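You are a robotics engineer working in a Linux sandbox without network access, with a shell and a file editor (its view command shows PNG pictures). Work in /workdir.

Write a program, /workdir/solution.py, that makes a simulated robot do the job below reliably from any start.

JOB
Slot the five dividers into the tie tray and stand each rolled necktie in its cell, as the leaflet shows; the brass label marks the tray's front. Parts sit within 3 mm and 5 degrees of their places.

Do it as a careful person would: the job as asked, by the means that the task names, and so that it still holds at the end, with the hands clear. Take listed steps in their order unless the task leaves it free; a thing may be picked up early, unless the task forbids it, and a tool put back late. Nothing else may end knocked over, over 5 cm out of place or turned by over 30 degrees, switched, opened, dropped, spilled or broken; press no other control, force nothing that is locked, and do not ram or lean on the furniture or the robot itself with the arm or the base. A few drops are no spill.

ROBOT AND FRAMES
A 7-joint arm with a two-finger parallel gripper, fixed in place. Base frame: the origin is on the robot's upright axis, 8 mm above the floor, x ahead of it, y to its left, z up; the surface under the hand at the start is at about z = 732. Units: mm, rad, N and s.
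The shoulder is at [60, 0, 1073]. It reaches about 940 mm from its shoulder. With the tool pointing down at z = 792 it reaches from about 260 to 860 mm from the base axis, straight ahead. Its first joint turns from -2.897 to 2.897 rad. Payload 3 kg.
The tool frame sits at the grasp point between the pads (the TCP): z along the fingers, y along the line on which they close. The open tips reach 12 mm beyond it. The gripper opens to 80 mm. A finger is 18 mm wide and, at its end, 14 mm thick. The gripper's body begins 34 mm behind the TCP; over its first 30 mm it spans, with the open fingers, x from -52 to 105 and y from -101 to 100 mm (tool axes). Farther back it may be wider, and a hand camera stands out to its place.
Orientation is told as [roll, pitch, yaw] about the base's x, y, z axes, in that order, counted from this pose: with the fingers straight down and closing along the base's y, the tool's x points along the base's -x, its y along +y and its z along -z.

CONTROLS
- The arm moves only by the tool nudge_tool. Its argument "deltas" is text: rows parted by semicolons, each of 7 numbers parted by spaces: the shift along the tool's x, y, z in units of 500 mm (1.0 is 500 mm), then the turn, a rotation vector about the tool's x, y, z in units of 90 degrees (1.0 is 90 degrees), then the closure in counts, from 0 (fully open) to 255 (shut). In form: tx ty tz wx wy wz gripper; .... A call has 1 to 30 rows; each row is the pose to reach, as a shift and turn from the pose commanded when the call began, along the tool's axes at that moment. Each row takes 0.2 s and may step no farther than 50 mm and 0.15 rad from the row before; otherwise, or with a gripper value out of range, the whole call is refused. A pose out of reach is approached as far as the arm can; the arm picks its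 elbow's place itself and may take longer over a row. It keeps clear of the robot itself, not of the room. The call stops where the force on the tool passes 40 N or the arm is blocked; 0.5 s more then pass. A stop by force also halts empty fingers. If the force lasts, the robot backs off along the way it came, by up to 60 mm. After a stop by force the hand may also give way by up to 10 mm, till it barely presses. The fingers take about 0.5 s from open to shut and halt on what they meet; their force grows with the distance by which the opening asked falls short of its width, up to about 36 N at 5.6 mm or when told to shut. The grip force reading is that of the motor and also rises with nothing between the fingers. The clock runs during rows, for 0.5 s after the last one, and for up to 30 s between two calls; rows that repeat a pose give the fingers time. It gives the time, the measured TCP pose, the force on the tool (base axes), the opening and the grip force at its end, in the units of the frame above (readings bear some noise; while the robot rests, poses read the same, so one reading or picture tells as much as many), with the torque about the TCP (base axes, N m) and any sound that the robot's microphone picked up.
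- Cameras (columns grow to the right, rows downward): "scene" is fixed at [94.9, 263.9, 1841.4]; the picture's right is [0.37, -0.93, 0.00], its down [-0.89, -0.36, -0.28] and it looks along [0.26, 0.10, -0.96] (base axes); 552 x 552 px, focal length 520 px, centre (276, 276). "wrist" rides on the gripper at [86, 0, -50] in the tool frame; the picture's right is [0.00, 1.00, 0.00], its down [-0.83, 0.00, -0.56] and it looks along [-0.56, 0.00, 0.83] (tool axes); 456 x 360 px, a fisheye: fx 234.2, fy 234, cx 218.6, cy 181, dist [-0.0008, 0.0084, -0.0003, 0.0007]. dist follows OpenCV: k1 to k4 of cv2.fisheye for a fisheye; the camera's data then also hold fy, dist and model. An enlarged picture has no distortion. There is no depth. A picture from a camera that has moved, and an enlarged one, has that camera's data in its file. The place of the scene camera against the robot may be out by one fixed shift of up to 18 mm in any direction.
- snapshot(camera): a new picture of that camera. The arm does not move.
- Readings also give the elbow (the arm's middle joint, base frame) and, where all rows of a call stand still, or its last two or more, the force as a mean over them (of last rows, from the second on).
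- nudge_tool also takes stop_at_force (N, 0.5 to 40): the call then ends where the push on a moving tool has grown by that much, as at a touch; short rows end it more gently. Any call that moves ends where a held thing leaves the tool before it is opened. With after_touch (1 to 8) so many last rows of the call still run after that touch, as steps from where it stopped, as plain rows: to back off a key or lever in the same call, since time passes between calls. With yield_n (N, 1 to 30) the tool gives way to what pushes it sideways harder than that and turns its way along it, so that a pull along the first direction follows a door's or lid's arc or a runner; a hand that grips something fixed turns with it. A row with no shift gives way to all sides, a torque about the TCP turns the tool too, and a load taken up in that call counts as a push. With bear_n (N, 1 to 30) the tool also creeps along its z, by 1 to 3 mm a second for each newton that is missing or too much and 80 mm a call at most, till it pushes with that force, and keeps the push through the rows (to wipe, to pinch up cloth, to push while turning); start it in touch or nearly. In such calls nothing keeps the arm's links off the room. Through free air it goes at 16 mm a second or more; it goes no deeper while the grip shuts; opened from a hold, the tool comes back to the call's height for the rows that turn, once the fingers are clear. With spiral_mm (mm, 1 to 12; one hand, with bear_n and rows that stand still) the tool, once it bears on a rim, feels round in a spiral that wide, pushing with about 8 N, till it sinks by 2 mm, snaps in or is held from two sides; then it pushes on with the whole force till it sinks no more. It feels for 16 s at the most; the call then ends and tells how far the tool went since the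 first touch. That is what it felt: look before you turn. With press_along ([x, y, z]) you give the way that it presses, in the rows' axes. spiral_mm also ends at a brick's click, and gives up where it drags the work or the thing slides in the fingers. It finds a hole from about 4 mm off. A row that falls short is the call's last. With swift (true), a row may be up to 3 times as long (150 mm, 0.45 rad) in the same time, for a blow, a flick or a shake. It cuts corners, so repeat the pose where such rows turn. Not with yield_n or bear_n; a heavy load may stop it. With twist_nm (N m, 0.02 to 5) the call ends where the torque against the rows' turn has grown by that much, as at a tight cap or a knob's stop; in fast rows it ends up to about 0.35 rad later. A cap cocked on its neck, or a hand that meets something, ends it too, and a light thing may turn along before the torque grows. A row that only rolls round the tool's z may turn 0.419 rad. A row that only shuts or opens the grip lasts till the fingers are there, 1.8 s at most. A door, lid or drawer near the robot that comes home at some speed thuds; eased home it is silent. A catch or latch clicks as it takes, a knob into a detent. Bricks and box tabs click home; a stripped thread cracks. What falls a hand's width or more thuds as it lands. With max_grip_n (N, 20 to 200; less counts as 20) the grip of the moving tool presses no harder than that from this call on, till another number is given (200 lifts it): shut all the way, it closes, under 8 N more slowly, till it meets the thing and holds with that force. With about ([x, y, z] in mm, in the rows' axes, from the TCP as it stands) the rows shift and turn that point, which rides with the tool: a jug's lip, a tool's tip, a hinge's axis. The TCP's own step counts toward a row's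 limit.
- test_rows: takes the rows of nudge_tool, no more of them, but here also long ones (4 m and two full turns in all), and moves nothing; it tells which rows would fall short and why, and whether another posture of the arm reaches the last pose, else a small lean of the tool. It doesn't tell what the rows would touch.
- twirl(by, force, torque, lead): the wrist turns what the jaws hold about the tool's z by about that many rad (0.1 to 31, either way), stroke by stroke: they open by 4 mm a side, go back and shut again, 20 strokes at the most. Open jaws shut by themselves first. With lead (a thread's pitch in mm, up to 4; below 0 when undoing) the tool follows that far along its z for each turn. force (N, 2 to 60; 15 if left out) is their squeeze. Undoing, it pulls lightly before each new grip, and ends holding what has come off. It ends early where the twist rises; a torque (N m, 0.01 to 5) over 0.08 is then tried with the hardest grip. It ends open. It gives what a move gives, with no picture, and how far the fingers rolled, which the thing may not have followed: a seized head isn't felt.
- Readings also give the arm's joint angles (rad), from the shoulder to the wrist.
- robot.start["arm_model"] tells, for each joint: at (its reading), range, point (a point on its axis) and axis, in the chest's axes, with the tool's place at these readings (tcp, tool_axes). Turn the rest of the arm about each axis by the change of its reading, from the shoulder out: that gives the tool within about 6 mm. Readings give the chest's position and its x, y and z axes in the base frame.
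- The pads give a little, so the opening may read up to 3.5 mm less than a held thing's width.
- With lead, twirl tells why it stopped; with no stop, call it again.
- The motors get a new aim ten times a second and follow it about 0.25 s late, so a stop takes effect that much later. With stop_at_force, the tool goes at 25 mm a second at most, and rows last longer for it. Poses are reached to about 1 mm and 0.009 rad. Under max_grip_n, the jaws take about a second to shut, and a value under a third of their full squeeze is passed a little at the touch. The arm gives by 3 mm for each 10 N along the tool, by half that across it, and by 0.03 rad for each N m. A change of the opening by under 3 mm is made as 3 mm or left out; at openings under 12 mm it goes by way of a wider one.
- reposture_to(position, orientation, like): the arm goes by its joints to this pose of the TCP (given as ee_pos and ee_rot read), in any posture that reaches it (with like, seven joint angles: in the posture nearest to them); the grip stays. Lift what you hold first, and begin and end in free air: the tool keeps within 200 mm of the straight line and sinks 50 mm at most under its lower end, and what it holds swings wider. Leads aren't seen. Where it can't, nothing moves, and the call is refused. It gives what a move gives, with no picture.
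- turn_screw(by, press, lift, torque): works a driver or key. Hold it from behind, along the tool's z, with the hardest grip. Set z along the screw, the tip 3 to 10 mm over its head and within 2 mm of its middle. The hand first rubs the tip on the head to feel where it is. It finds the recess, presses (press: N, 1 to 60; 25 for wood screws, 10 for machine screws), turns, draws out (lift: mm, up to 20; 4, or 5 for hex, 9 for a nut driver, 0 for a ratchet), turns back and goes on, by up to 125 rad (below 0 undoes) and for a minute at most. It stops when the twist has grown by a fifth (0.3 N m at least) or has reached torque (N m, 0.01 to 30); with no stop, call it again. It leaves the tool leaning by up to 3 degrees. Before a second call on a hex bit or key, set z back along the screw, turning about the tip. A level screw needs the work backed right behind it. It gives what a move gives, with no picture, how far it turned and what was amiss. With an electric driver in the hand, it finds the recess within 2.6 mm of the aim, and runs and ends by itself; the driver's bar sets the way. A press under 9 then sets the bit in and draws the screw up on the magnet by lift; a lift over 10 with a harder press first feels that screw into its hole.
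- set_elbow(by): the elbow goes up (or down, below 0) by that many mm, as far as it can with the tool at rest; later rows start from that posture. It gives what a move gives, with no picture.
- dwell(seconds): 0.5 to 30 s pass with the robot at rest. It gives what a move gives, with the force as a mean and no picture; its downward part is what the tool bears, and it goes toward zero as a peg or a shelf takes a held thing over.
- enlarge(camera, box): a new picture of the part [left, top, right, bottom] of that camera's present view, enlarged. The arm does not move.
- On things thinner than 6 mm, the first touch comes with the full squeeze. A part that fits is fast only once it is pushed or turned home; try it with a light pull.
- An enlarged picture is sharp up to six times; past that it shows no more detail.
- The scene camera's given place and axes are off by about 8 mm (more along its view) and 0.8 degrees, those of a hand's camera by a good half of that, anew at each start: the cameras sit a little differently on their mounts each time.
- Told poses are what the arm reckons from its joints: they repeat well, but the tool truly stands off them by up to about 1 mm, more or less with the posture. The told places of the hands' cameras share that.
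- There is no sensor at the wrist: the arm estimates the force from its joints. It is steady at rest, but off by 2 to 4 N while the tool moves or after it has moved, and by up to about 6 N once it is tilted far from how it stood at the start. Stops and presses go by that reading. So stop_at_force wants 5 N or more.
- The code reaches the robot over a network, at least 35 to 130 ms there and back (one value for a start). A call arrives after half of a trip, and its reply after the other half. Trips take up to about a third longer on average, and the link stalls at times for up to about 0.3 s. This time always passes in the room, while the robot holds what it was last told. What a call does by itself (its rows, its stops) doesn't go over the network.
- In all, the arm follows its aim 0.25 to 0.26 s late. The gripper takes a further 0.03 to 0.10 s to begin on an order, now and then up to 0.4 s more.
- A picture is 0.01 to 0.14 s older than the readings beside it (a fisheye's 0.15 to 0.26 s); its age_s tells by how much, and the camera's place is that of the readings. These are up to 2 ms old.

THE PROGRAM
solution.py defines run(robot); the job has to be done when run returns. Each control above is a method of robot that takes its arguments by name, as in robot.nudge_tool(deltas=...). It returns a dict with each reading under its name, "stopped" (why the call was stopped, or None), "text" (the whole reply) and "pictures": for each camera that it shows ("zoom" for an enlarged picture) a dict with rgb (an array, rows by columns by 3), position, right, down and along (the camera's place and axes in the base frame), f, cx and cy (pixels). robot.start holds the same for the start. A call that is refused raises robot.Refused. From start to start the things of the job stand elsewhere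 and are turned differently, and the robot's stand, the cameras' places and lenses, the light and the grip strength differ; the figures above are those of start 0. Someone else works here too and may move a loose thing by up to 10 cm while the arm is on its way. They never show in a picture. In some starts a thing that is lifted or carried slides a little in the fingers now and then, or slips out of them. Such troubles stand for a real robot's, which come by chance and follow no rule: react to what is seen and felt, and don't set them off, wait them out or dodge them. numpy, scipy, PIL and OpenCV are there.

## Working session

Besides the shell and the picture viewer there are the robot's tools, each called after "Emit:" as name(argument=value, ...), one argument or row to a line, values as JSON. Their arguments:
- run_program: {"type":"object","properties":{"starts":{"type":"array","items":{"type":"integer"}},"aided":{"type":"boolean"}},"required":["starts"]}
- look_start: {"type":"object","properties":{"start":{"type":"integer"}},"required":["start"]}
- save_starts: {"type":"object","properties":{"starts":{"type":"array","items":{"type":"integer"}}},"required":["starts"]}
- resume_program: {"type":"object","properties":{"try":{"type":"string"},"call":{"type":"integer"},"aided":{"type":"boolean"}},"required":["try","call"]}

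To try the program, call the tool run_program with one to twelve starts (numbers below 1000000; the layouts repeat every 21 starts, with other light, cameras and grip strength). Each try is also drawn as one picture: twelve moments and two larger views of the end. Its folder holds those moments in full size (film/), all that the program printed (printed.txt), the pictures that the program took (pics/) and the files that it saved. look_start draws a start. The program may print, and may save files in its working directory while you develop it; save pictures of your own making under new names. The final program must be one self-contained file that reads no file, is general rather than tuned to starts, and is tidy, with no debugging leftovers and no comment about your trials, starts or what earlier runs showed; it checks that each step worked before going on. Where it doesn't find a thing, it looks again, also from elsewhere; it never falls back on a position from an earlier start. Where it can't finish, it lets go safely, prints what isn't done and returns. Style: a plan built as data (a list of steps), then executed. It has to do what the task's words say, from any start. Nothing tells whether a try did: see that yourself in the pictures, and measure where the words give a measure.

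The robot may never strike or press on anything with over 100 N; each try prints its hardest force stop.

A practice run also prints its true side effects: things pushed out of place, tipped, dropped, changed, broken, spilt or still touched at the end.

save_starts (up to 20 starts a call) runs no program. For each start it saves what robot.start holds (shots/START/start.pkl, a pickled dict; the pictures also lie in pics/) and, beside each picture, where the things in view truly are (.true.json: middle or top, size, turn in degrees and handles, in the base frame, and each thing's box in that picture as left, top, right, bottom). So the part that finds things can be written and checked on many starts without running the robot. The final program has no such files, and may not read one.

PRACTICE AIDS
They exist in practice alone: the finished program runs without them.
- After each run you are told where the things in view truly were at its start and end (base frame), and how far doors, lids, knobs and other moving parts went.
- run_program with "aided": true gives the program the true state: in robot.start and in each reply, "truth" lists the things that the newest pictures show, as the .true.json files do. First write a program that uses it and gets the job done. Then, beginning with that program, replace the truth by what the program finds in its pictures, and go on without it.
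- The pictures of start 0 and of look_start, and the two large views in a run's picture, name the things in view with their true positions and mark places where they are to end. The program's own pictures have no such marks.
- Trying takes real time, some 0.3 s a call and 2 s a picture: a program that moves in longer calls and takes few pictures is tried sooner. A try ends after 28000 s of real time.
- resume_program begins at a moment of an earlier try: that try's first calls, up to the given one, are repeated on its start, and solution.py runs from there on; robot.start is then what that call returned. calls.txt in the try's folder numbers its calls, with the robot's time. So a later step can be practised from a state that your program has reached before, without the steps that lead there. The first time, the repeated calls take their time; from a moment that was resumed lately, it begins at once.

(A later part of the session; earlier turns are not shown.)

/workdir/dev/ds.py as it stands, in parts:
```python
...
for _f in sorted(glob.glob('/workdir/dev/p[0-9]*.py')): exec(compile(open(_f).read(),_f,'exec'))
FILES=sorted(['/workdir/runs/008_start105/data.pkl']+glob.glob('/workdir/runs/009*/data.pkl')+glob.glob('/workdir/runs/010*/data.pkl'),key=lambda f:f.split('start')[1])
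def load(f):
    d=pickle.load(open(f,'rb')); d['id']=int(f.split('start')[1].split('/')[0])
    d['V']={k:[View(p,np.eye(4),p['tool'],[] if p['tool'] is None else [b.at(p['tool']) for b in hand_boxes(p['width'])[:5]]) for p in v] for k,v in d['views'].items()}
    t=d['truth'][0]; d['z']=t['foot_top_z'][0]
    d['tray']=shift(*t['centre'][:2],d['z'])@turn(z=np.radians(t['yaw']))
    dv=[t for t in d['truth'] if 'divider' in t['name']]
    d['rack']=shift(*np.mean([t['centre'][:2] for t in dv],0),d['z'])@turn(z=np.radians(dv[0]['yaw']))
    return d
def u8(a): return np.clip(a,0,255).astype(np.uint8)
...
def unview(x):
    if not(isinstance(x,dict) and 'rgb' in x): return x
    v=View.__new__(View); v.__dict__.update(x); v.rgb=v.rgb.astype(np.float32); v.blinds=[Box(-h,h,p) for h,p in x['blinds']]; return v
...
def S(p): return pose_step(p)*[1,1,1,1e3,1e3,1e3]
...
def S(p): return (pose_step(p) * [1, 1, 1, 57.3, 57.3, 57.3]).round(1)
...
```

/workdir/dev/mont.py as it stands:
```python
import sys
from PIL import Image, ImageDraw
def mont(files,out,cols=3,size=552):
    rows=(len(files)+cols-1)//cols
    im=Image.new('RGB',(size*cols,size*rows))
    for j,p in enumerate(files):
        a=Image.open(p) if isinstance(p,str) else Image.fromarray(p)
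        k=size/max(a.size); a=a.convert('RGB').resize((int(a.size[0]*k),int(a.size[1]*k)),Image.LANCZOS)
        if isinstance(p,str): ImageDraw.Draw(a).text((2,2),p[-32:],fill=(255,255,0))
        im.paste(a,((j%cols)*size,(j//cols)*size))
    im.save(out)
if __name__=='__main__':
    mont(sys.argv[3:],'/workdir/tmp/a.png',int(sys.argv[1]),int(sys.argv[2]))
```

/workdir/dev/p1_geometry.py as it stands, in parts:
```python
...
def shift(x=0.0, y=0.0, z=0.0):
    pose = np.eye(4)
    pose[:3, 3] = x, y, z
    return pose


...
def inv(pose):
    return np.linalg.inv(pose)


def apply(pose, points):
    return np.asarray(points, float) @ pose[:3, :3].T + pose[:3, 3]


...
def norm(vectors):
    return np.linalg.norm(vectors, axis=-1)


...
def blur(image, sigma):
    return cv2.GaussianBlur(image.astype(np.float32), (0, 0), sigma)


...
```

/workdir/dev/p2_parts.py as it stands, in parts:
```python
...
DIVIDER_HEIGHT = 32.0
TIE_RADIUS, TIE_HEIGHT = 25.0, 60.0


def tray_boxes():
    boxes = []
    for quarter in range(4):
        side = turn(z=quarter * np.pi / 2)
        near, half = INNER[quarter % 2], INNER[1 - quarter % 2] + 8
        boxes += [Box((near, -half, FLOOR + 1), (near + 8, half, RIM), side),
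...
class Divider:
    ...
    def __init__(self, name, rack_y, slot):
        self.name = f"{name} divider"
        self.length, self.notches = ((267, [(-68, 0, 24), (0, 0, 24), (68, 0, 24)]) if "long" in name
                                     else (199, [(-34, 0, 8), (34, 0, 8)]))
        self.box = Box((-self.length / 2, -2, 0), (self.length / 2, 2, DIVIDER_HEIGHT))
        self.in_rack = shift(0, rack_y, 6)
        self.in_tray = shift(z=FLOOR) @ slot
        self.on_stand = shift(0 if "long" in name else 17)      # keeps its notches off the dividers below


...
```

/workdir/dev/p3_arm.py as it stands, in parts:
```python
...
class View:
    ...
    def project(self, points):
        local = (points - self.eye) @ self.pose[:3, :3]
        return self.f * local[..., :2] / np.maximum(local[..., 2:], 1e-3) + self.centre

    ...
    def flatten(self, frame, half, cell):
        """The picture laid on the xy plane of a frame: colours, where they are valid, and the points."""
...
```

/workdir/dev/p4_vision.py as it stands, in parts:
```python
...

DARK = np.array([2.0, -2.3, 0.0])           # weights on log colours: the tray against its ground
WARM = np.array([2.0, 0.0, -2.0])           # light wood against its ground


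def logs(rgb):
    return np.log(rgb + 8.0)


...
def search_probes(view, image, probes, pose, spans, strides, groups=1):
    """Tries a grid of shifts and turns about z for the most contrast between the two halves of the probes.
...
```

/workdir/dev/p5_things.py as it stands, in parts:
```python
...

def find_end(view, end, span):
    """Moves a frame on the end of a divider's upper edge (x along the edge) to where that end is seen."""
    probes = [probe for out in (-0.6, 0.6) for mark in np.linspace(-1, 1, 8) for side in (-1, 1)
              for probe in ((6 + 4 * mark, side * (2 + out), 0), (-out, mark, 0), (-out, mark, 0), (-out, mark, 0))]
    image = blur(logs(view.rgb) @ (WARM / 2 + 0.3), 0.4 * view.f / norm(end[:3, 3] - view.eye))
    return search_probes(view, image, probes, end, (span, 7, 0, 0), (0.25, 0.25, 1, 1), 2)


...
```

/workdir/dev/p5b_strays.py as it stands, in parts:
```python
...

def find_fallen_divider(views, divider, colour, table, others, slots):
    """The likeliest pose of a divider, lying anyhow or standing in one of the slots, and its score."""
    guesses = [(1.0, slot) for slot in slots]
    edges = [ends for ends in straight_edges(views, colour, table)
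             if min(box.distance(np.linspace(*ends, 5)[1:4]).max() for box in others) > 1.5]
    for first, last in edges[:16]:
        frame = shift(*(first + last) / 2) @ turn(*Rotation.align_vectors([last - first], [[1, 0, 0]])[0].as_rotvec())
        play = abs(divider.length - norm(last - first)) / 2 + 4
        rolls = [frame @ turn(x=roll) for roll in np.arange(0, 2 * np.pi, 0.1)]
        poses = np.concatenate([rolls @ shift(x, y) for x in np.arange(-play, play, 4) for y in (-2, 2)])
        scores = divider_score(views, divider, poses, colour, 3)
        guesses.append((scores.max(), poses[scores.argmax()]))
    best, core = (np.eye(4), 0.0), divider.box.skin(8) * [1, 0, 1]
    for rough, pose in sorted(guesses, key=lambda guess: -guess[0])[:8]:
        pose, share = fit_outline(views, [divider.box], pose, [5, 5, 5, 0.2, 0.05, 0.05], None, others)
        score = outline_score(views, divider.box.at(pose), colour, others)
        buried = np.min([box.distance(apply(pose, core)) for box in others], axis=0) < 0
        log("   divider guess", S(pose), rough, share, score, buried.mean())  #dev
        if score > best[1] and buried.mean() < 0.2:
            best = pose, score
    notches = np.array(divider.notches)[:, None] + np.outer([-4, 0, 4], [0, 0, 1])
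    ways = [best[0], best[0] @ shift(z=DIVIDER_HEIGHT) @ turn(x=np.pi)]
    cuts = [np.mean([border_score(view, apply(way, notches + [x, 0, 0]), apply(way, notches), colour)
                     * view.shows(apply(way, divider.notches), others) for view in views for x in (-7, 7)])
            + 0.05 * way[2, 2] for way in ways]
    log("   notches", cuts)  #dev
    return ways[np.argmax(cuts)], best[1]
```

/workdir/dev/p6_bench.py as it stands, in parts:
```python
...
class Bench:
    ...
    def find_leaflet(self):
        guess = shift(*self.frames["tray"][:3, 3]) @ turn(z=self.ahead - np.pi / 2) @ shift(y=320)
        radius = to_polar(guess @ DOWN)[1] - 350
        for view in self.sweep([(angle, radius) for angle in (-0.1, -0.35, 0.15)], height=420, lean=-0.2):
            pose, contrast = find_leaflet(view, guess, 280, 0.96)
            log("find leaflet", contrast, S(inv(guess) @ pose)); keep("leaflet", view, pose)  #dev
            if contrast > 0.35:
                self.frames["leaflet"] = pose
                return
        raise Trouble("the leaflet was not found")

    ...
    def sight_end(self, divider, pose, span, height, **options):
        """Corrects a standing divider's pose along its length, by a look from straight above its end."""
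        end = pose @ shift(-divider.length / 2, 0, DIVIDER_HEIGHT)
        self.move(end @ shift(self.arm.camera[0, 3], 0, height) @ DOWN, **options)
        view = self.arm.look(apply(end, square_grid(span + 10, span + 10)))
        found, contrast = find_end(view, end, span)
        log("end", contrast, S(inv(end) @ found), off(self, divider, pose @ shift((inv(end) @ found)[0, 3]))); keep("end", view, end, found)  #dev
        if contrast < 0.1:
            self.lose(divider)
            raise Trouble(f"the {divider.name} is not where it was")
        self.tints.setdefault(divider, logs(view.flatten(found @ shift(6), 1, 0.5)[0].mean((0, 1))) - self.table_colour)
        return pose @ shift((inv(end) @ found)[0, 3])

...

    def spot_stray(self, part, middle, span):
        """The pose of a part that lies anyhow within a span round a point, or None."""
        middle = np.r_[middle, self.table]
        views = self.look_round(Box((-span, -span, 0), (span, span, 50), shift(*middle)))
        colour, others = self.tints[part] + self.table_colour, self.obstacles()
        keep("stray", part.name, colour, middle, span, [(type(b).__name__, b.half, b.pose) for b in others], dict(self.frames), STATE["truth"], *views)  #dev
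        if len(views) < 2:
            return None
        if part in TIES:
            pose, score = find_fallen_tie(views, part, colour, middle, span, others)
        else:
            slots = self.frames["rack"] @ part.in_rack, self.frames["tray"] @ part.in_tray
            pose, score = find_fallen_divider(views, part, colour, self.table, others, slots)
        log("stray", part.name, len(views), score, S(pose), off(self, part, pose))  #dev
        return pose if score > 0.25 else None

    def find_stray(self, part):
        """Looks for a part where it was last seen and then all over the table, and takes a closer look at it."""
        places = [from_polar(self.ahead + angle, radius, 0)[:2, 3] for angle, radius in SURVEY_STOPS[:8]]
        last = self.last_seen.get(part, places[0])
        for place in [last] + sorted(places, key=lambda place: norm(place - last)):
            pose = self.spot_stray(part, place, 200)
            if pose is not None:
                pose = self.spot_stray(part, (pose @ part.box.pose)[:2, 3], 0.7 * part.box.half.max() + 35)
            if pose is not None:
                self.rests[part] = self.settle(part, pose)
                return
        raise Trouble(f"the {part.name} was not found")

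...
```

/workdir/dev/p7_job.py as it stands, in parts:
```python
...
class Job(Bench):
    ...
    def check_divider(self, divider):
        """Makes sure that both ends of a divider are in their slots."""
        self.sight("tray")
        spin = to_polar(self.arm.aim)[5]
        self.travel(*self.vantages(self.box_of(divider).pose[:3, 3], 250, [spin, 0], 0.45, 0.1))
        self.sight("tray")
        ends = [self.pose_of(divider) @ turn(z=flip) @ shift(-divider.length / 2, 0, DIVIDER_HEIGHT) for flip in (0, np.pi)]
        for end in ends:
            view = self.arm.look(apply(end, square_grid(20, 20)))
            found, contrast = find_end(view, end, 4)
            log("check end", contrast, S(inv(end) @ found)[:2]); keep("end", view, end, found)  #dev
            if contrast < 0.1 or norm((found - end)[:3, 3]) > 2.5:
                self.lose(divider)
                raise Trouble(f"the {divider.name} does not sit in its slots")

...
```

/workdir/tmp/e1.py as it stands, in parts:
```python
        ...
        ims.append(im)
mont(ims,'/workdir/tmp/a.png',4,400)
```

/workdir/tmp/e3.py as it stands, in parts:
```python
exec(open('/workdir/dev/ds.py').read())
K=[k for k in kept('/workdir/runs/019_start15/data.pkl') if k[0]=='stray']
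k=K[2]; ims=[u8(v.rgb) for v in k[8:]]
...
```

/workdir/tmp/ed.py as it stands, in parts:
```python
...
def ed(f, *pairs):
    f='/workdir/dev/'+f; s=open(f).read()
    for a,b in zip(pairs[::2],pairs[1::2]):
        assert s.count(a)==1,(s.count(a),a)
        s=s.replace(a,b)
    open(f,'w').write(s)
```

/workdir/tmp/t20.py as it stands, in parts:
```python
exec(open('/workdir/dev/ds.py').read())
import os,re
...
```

```bash
cd /workdir && cat > tmp/t21.py <<'E'
exec(open('/workdir/dev/ds.py').read())
def fe(view, end, span, tone, lat=7):
    probes = [probe for out in (-0.6, 0.6) for mark in np.linspace(-1, 1, 8) for side in (-1, 1)
              for probe in ((6 + 4 * mark, side * (2 + out), 0), (-out, mark, 0), (-out, mark, 0), (-out, mark, 0))]
    image = blur(logs(view.rgb) @ tone, 0.4 * view.f / norm(end[:3, 3] - view.eye))
    return search_probes(view, image, probes, end, (span, lat, 0, 0), (0.25, 0.25, 1, 1), 2)
def fe2(view, end, span, tone, lat=7):
    probes = [probe for out in (-0.6, 0.6) for mark in np.linspace(-1, 1, 8)
              for probe in ((6 + 4 * mark, 2 + out, 0), (6 + 4 * mark, -2 - out, 0), (-out, mark, 0))]
    image = blur(logs(view.rgb) @ tone, 0.4 * view.f / norm(end[:3, 3] - view.eye))
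    return search_probes(view, image, probes, end, (span, lat, 0, 0), (0.25, 0.25, 1, 1), 3)
def fe3(view, end, span, tone, lat=7):
    probes = [probe for out in (-0.6, 0.6) for mark in np.linspace(-1, 1, 8) for side in (-1, 1)
              for probe in ((6 + 4 * mark, side * (2 + out), 0), (-out, mark, 0))]
    image = blur(logs(view.rgb) @ tone, 0.4 * view.f / norm(end[:3, 3] - view.eye))
    return search_probes(view, image, probes, end, (span, lat, 0, 0), (0.25, 0.25, 1, 1), 2)
ims=[]
for r in sorted(glob.glob('runs/02[03]_*'))+['runs/019_start15']:
    for k in pickle.load(open(r+'/data.pkl','rb')):
        if k[0]!='end' or len(k)!=4: continue
        v,end,found=unview(k[1]),k[2],k[3]
        c=max((logs(v.flatten(f@shift(14),1,.5)[0].mean((0,1))) for f in (end,found)),key=lambda c:c[0]-c[1])
        if c[0]-c[1]<0.27: continue
        a=fe(v,end,10,WARM/2+.3); b=fe(v,end,10,np.array([2.6,-1.8,0])); d=fe3(v,end,10,np.array([2.6,-1.8,0]))
        print(r[5:],v.call,*[f"| {S(inv(end)@p)[:2]} {s:.2f}" for p,s in (a,b,d)])
        im=u8(v.rgb).copy()
        for fr,c in((a[0],(255,0,0)),(d[0],(0,255,0))):
            p=v.project(apply(fr,[[10,-2,0],[0,-2,0],[0,2,0],[10,2,0]]))
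            cv2.polylines(im,[np.int32(p*16)],False,c,1,cv2.LINE_AA,4)
        cv2.putText(im,f"{r[5:]} {v.call}",(5,25),0,.8,(255,255,255),2); ims.append(im)
mont(ims,'tmp/a.png',7,260)
E
python3 tmp/t21.py | cut -c1-220
```

```text
020_start13 90 | [-0.3  1.7] 0.53 | [-0.3  1.5] 0.67 | [-0.3  1.5] 0.67
020_start13 136 | [-0.7  0.5] 0.61 | [-0.7  0.5] 0.69 | [-0.7  0.5] 0.69
020_start13 216 | [0.  3.2] 0.64 | [0.  3.2] 0.67 | [0.2 3.3] 0.61
020_start13 295 | [-1.   1.5] 0.47 | [-1.   1.2] 0.62 | [-0.7  1.2] 0.60
020_start13 309 | [-1.7  0. ] 0.45 | [-1.7  0. ] 0.62 | [-1.7  0. ] 0.62
020_start13 334 | [-0.5 -0.5] 0.71 | [-0.5 -0.5] 0.63 | [-0.5 -0.5] 0.63
020_start13 335 | [0.5 0. ] 0.82 | [0.5 0. ] 0.71 | [0.5 0. ] 0.71
020_start14 295 | [-0.5  3.5] 0.59 | [-0.5  3.5] 0.68 | [-0.3  3.5] 0.60
020_start14 426 | [-0.8 -0.5] 0.58 | [-0.8 -0.2] 0.75 | [-0.8 -0.2] 0.75
020_start14 451 | [ 0.  -0.8] 0.82 | [ 0.  -0.8] 0.61 | [ 0.  -0.8] 0.61
020_start14 452 | [-0.2  0.2] 0.71 | [-0.2  0.2] 0.66 | [-0.2  0.2] 0.66
020_start14 457 | [-0.8  0.5] 0.49 | [-0.8  0.5] 0.75 | [-0.8  0.5] 0.75
020_start14 482 | [-0.2 -0.5] 0.74 | [-0.2 -0.5] 0.61 | [-0.2 -0.5] 0.61
020_start14 483 | [0.3 0.3] 0.77 | [0.3 0.5] 0.71 | [0.3 0.5] 0.70
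020_start16 182 | [-0.5  0.5] 0.35 | [-0.5  0.5] 0.66 | [-0.5  0.5] 0.66
020_start18 58 | [0.2 0.8] 0.67 | [0.2 0.5] 0.80 | [0.2 0.5] 0.79
020_start18 192 | [0.5 2.8] 0.65 | [0.5 2.8] 0.73 | [1.  2.8] 0.63
020_start18 238 | [-1.  -0.8] 0.70 | [-1. -1.] 0.80 | [-1. -1.] 0.80
020_start18 324 | [-5.2 -1.8] 0.66 | [-0.3 -1.8] 0.69 | [-0.3 -1.8] 0.69
020_start18 326 | [ 3.2 -1.5] 0.63 | [ 3.2 -1.5] 0.69 | [ 3.  -1.5] 0.67
020_start18 328 | [ 1.2 -1.5] 0.64 | [ 1.2 -1.5] 0.69 | [ 1.  -1.5] 0.66
020_start18 388 | [-5.  -1.5] 0.66 | [-0.  -1.5] 0.70 | [-0.  -1.5] 0.70
020_start18 390 | [ 3.  -1.7] 0.64 | [ 3.  -1.7] 0.70 | [ 2.8 -1.7] 0.66
020_start18 392 | [ 1.2 -1.5] 0.65 | [ 1.2 -1.5] 0.71 | [ 1.  -1.7] 0.66
023_start0 414 | [-1.   3.8] 0.49 | [-1.   3.8] 0.67 | [-0.5  3.8] 0.55
023_start0 538 | [0.5 0.5] 0.45 | [0.5 0.5] 0.65 | [0.  0.5] 0.60
023_start0 540 | [0.2 0.5] 0.49 | [0.2 0.5] 0.69 | [-0.2  0.5] 0.61
023_start0 542 | [0.  0.5] 0.48 | [0.  0.2] 0.69 | [-0.5  0.2] 0.61
023_start0 567 | [-0.2  0.3] 0.70 | [-0.5  0.3] 0.61 | [-0.5  0.3] 0.61
023_start0 568 | [ 0.2 -0. ] 0.79 | [ 0.2 -0. ] 0.74 | [ 0.2 -0. ] 0.74
023_start1 218 | [-0.5  4. ] 0.53 | [-0.5  4. ] 0.70 | [-0.2  4. ] 0.61
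023_start1 348 | [0.  0.5] 0.40 | [0.  0.5] 0.66 | [-0.2  0.5] 0.60
023_start1 350 | [0.  0.5] 0.40 | [0.  0.5] 0.66 | [-0.2  0.5] 0.62
023_start1 352 | [0.  0.5] 0.40 | [0.  0.5] 0.67 | [-0.2  0.5] 0.62
023_start1 377 | [0.2 0.5] 0.70 | [0.  0.5] 0.67 | [0.  0.5] 0.67
023_start1 378 | [-0.5 -0.2] 0.71 | [-0.5 -0.2] 0.70 | [-0.5 -0.2] 0.70
023_start17 337 | [-0.7 -0.5] 0.70 | [-0.7 -0.5] 0.76 | [-0.7 -0.5] 0.76
023_start17 531 | [-0.8  0.5] 0.71 | [-0.8  0.5] 0.77 | [-1.   0.5] 0.71
023_start17 533 | [0.2 0.8] 0.73 | [0.2 0.8] 0.77 | [0.2 0.8] 0.71
023_start17 535 | [-0.3  0.8] 0.73 | [-0.3  0.8] 0.79 | [-0.   0.8] 0.73
023_start17 560 | [ 0.  -0.3] 0.78 | [ 0.  -0.3] 0.71 | [ 0.  -0.3] 0.71
023_start17 561 | [-0.5  0.5] 0.73 | [-0.5  0.8] 0.67 | [-0.5  0.8] 0.67
023_start19 443 | [-0.   5.3] 0.24 | [-8.3  5. ] 0.37 | [-8.3  5. ] 0.37
023_start19 560 | [-1.   3.5] 0.60 | [-1.   3.5] 0.71 | [-0.5  3.5] 0.61
023_start19 688 | [1.7 1.2] 0.37 | [1.7 1.2] 0.63 | [1.5 1.2] 0.60
023_start19 690 | [0.2 1.2] 0.42 | [0.2 1. ] 0.69 | [-0.3  1. ] 0.63
023_start19 692 | [-0.3  1. ] 0.42 | [-0.3  1. ] 0.69 | [-0.5  1. ] 0.63
023_start19 717 | [0.2 0.3] 0.86 | [0.2 0. ] 0.74 | [0.2 0. ] 0.74
023_start19 718 | [ 0.  -0.5] 0.67 | [ 0.  -0.3] 0.71 | [ 0.  -0.3] 0.71
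023_start20 62 | [0.5 1. ] 0.33 | [0.2 1. ] 0.69 | [0.2 1. ] 0.69
023_start20 241 | [-0.   0.8] 0.37 | [-0.   0.5] 0.72 | [-0.   0.5] 0.72
023_start20 421 | [-0.5  2.8] 0.50 | [-0.5  2.8] 0.66 | [-0.2  2.8] 0.57
023_start20 549 | [-4.8 -0.3] 0.31 | [ 2.  -0.3] 0.52 | [ 2.  -0.3] 0.52
023_start20 551 | [-2.7  5. ] 0.30 | [ 4.5 -0.5] 0.34 | [ 4.5 -0.5] 0.34
023_start20 553 | [-2.   5.5] 0.29 | [ 5.7 -1. ] 0.32 | [ 5.7 -1. ] 0.32
023_start20 631 | [ 8.5 -0.7] 0.35 | [ 8.5 -0.7] 0.45 | [ 8.8 -0.7] 0.43
023_start20 633 | [ 3.8 -0.7] 0.42 | [ 3.8 -0.7] 0.51 | [ 3.5 -0.7] 0.43
023_start20 635 | [ 1.8 -0.8] 0.51 | [ 1.8 -0.8] 0.61 | [ 1.3 -0.7] 0.45
019_start15 182 | [-0.5  2.8] 0.55 | [-0.5  2.8] 0.70 | [-0.2  2.7] 0.66
019_start15 227 | [-0.5 -1.3] 0.64 | [-0.5 -1.3] 0.70 | [-0.8 -1.3] 0.58
```

View /workdir/tmp/a.png

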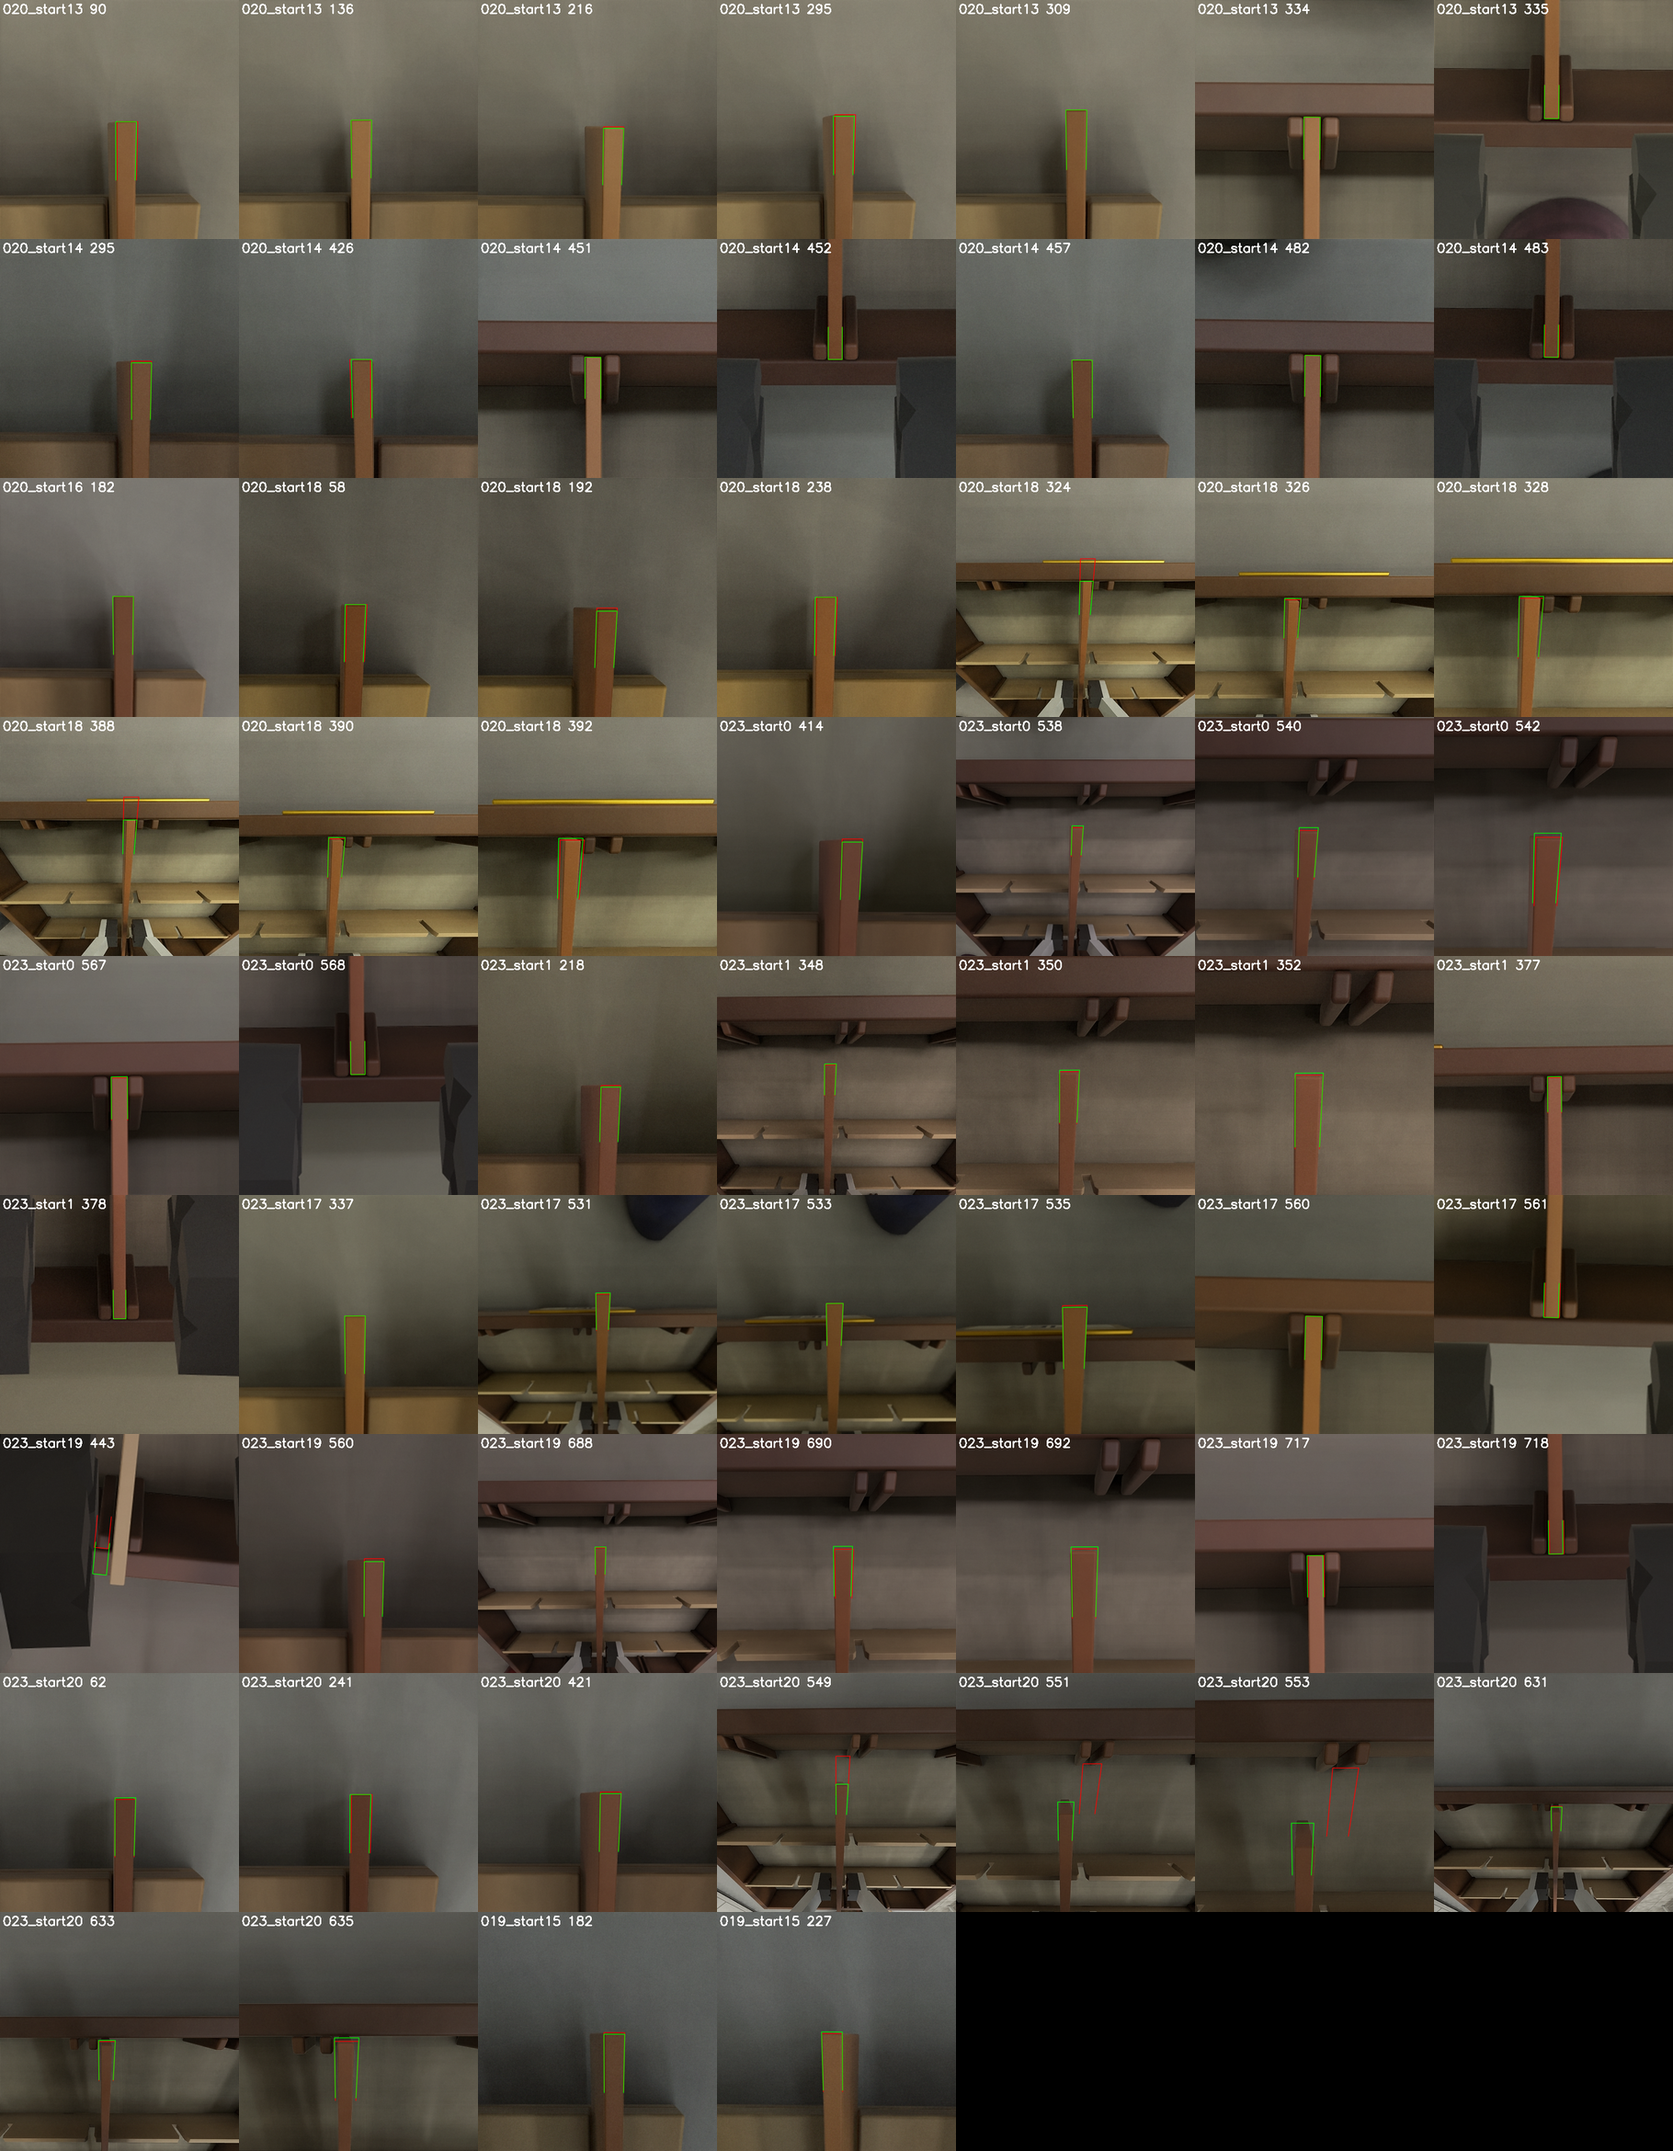

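```bash
cd /workdir && cat > tmp/ed1.py <<'E'
import sys; sys.path.insert(0,'/workdir/dev')
from ed import ed
import os; os.chdir('/workdir/dev')
ed('p4_vision.py','''DARK = np.array([2.0, -2.3, 0.0])           # weights on log colours: the tray against its ground
WARM = np.array([2.0, 0.0, -2.0])           # light wood against its ground


''','')
ed('p2_parts.py','''TIE_RADIUS, TIE_HEIGHT = 25.0, 60.0
''','''TIE_RADIUS, TIE_HEIGHT = 25.0, 60.0

# Weights on log colours that set a thing off from its ground.
DARK = np.array([2.0, -2.3, 0.0])           # the tray
WARM = np.array([2.0, 0.0, -2.0])           # the rack
PALE = np.array([1.3, 0.3, -0.7])           # the long dividers
RUDDY = np.array([2.6, -1.8, 0.0])          # the short dividers
''','''        self.in_rack =''','''        self.tone = PALE if "long" in name else RUDDY
        self.in_rack =''')
ed('p5_things.py','def find_end(view, end, span):','def find_end(view, end, span, tone):','@ (WARM / 2 + 0.3),','@ tone,')
ed('p6_bench.py','find_end(view, end, span)','find_end(view, end, span, divider.tone)',
 'if contrast > 0.35:','if contrast > 0.45:',
 'def spot_stray(self, part, middle, span):','def spot_stray(self, part, middle, span, *guesses):',
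 '''            slots = self.frames["rack"] @ part.in_rack, self.frames["tray"] @ part.in_tray
            pose, score = find_fallen_divider(views, part, colour, self.table, others, slots)''',
 '''            guesses += self.frames["rack"] @ part.in_rack, self.frames["tray"] @ part.in_tray
            pose, score = find_fallen_divider(views, part, colour, self.table, others, guesses)''',
 '0.7 * part.box.half.max() + 35)','0.7 * part.box.half.max() + 35, pose)')
ed('p7_job.py','find_end(view, end, 4)','find_end(view, end, 4, divider.tone)')
ed('p5b_strays.py','others, slots):','others, likely):','lying anyhow or standing in one of the slots, and its score','lying anyhow or in one of the poses given, and its score',
 '[(1.0, slot) for slot in slots]','[(1.0, pose) for pose in likely]')
E
python3 tmp/ed1.py && dev/build.sh dev
```

```text
(no output)
```

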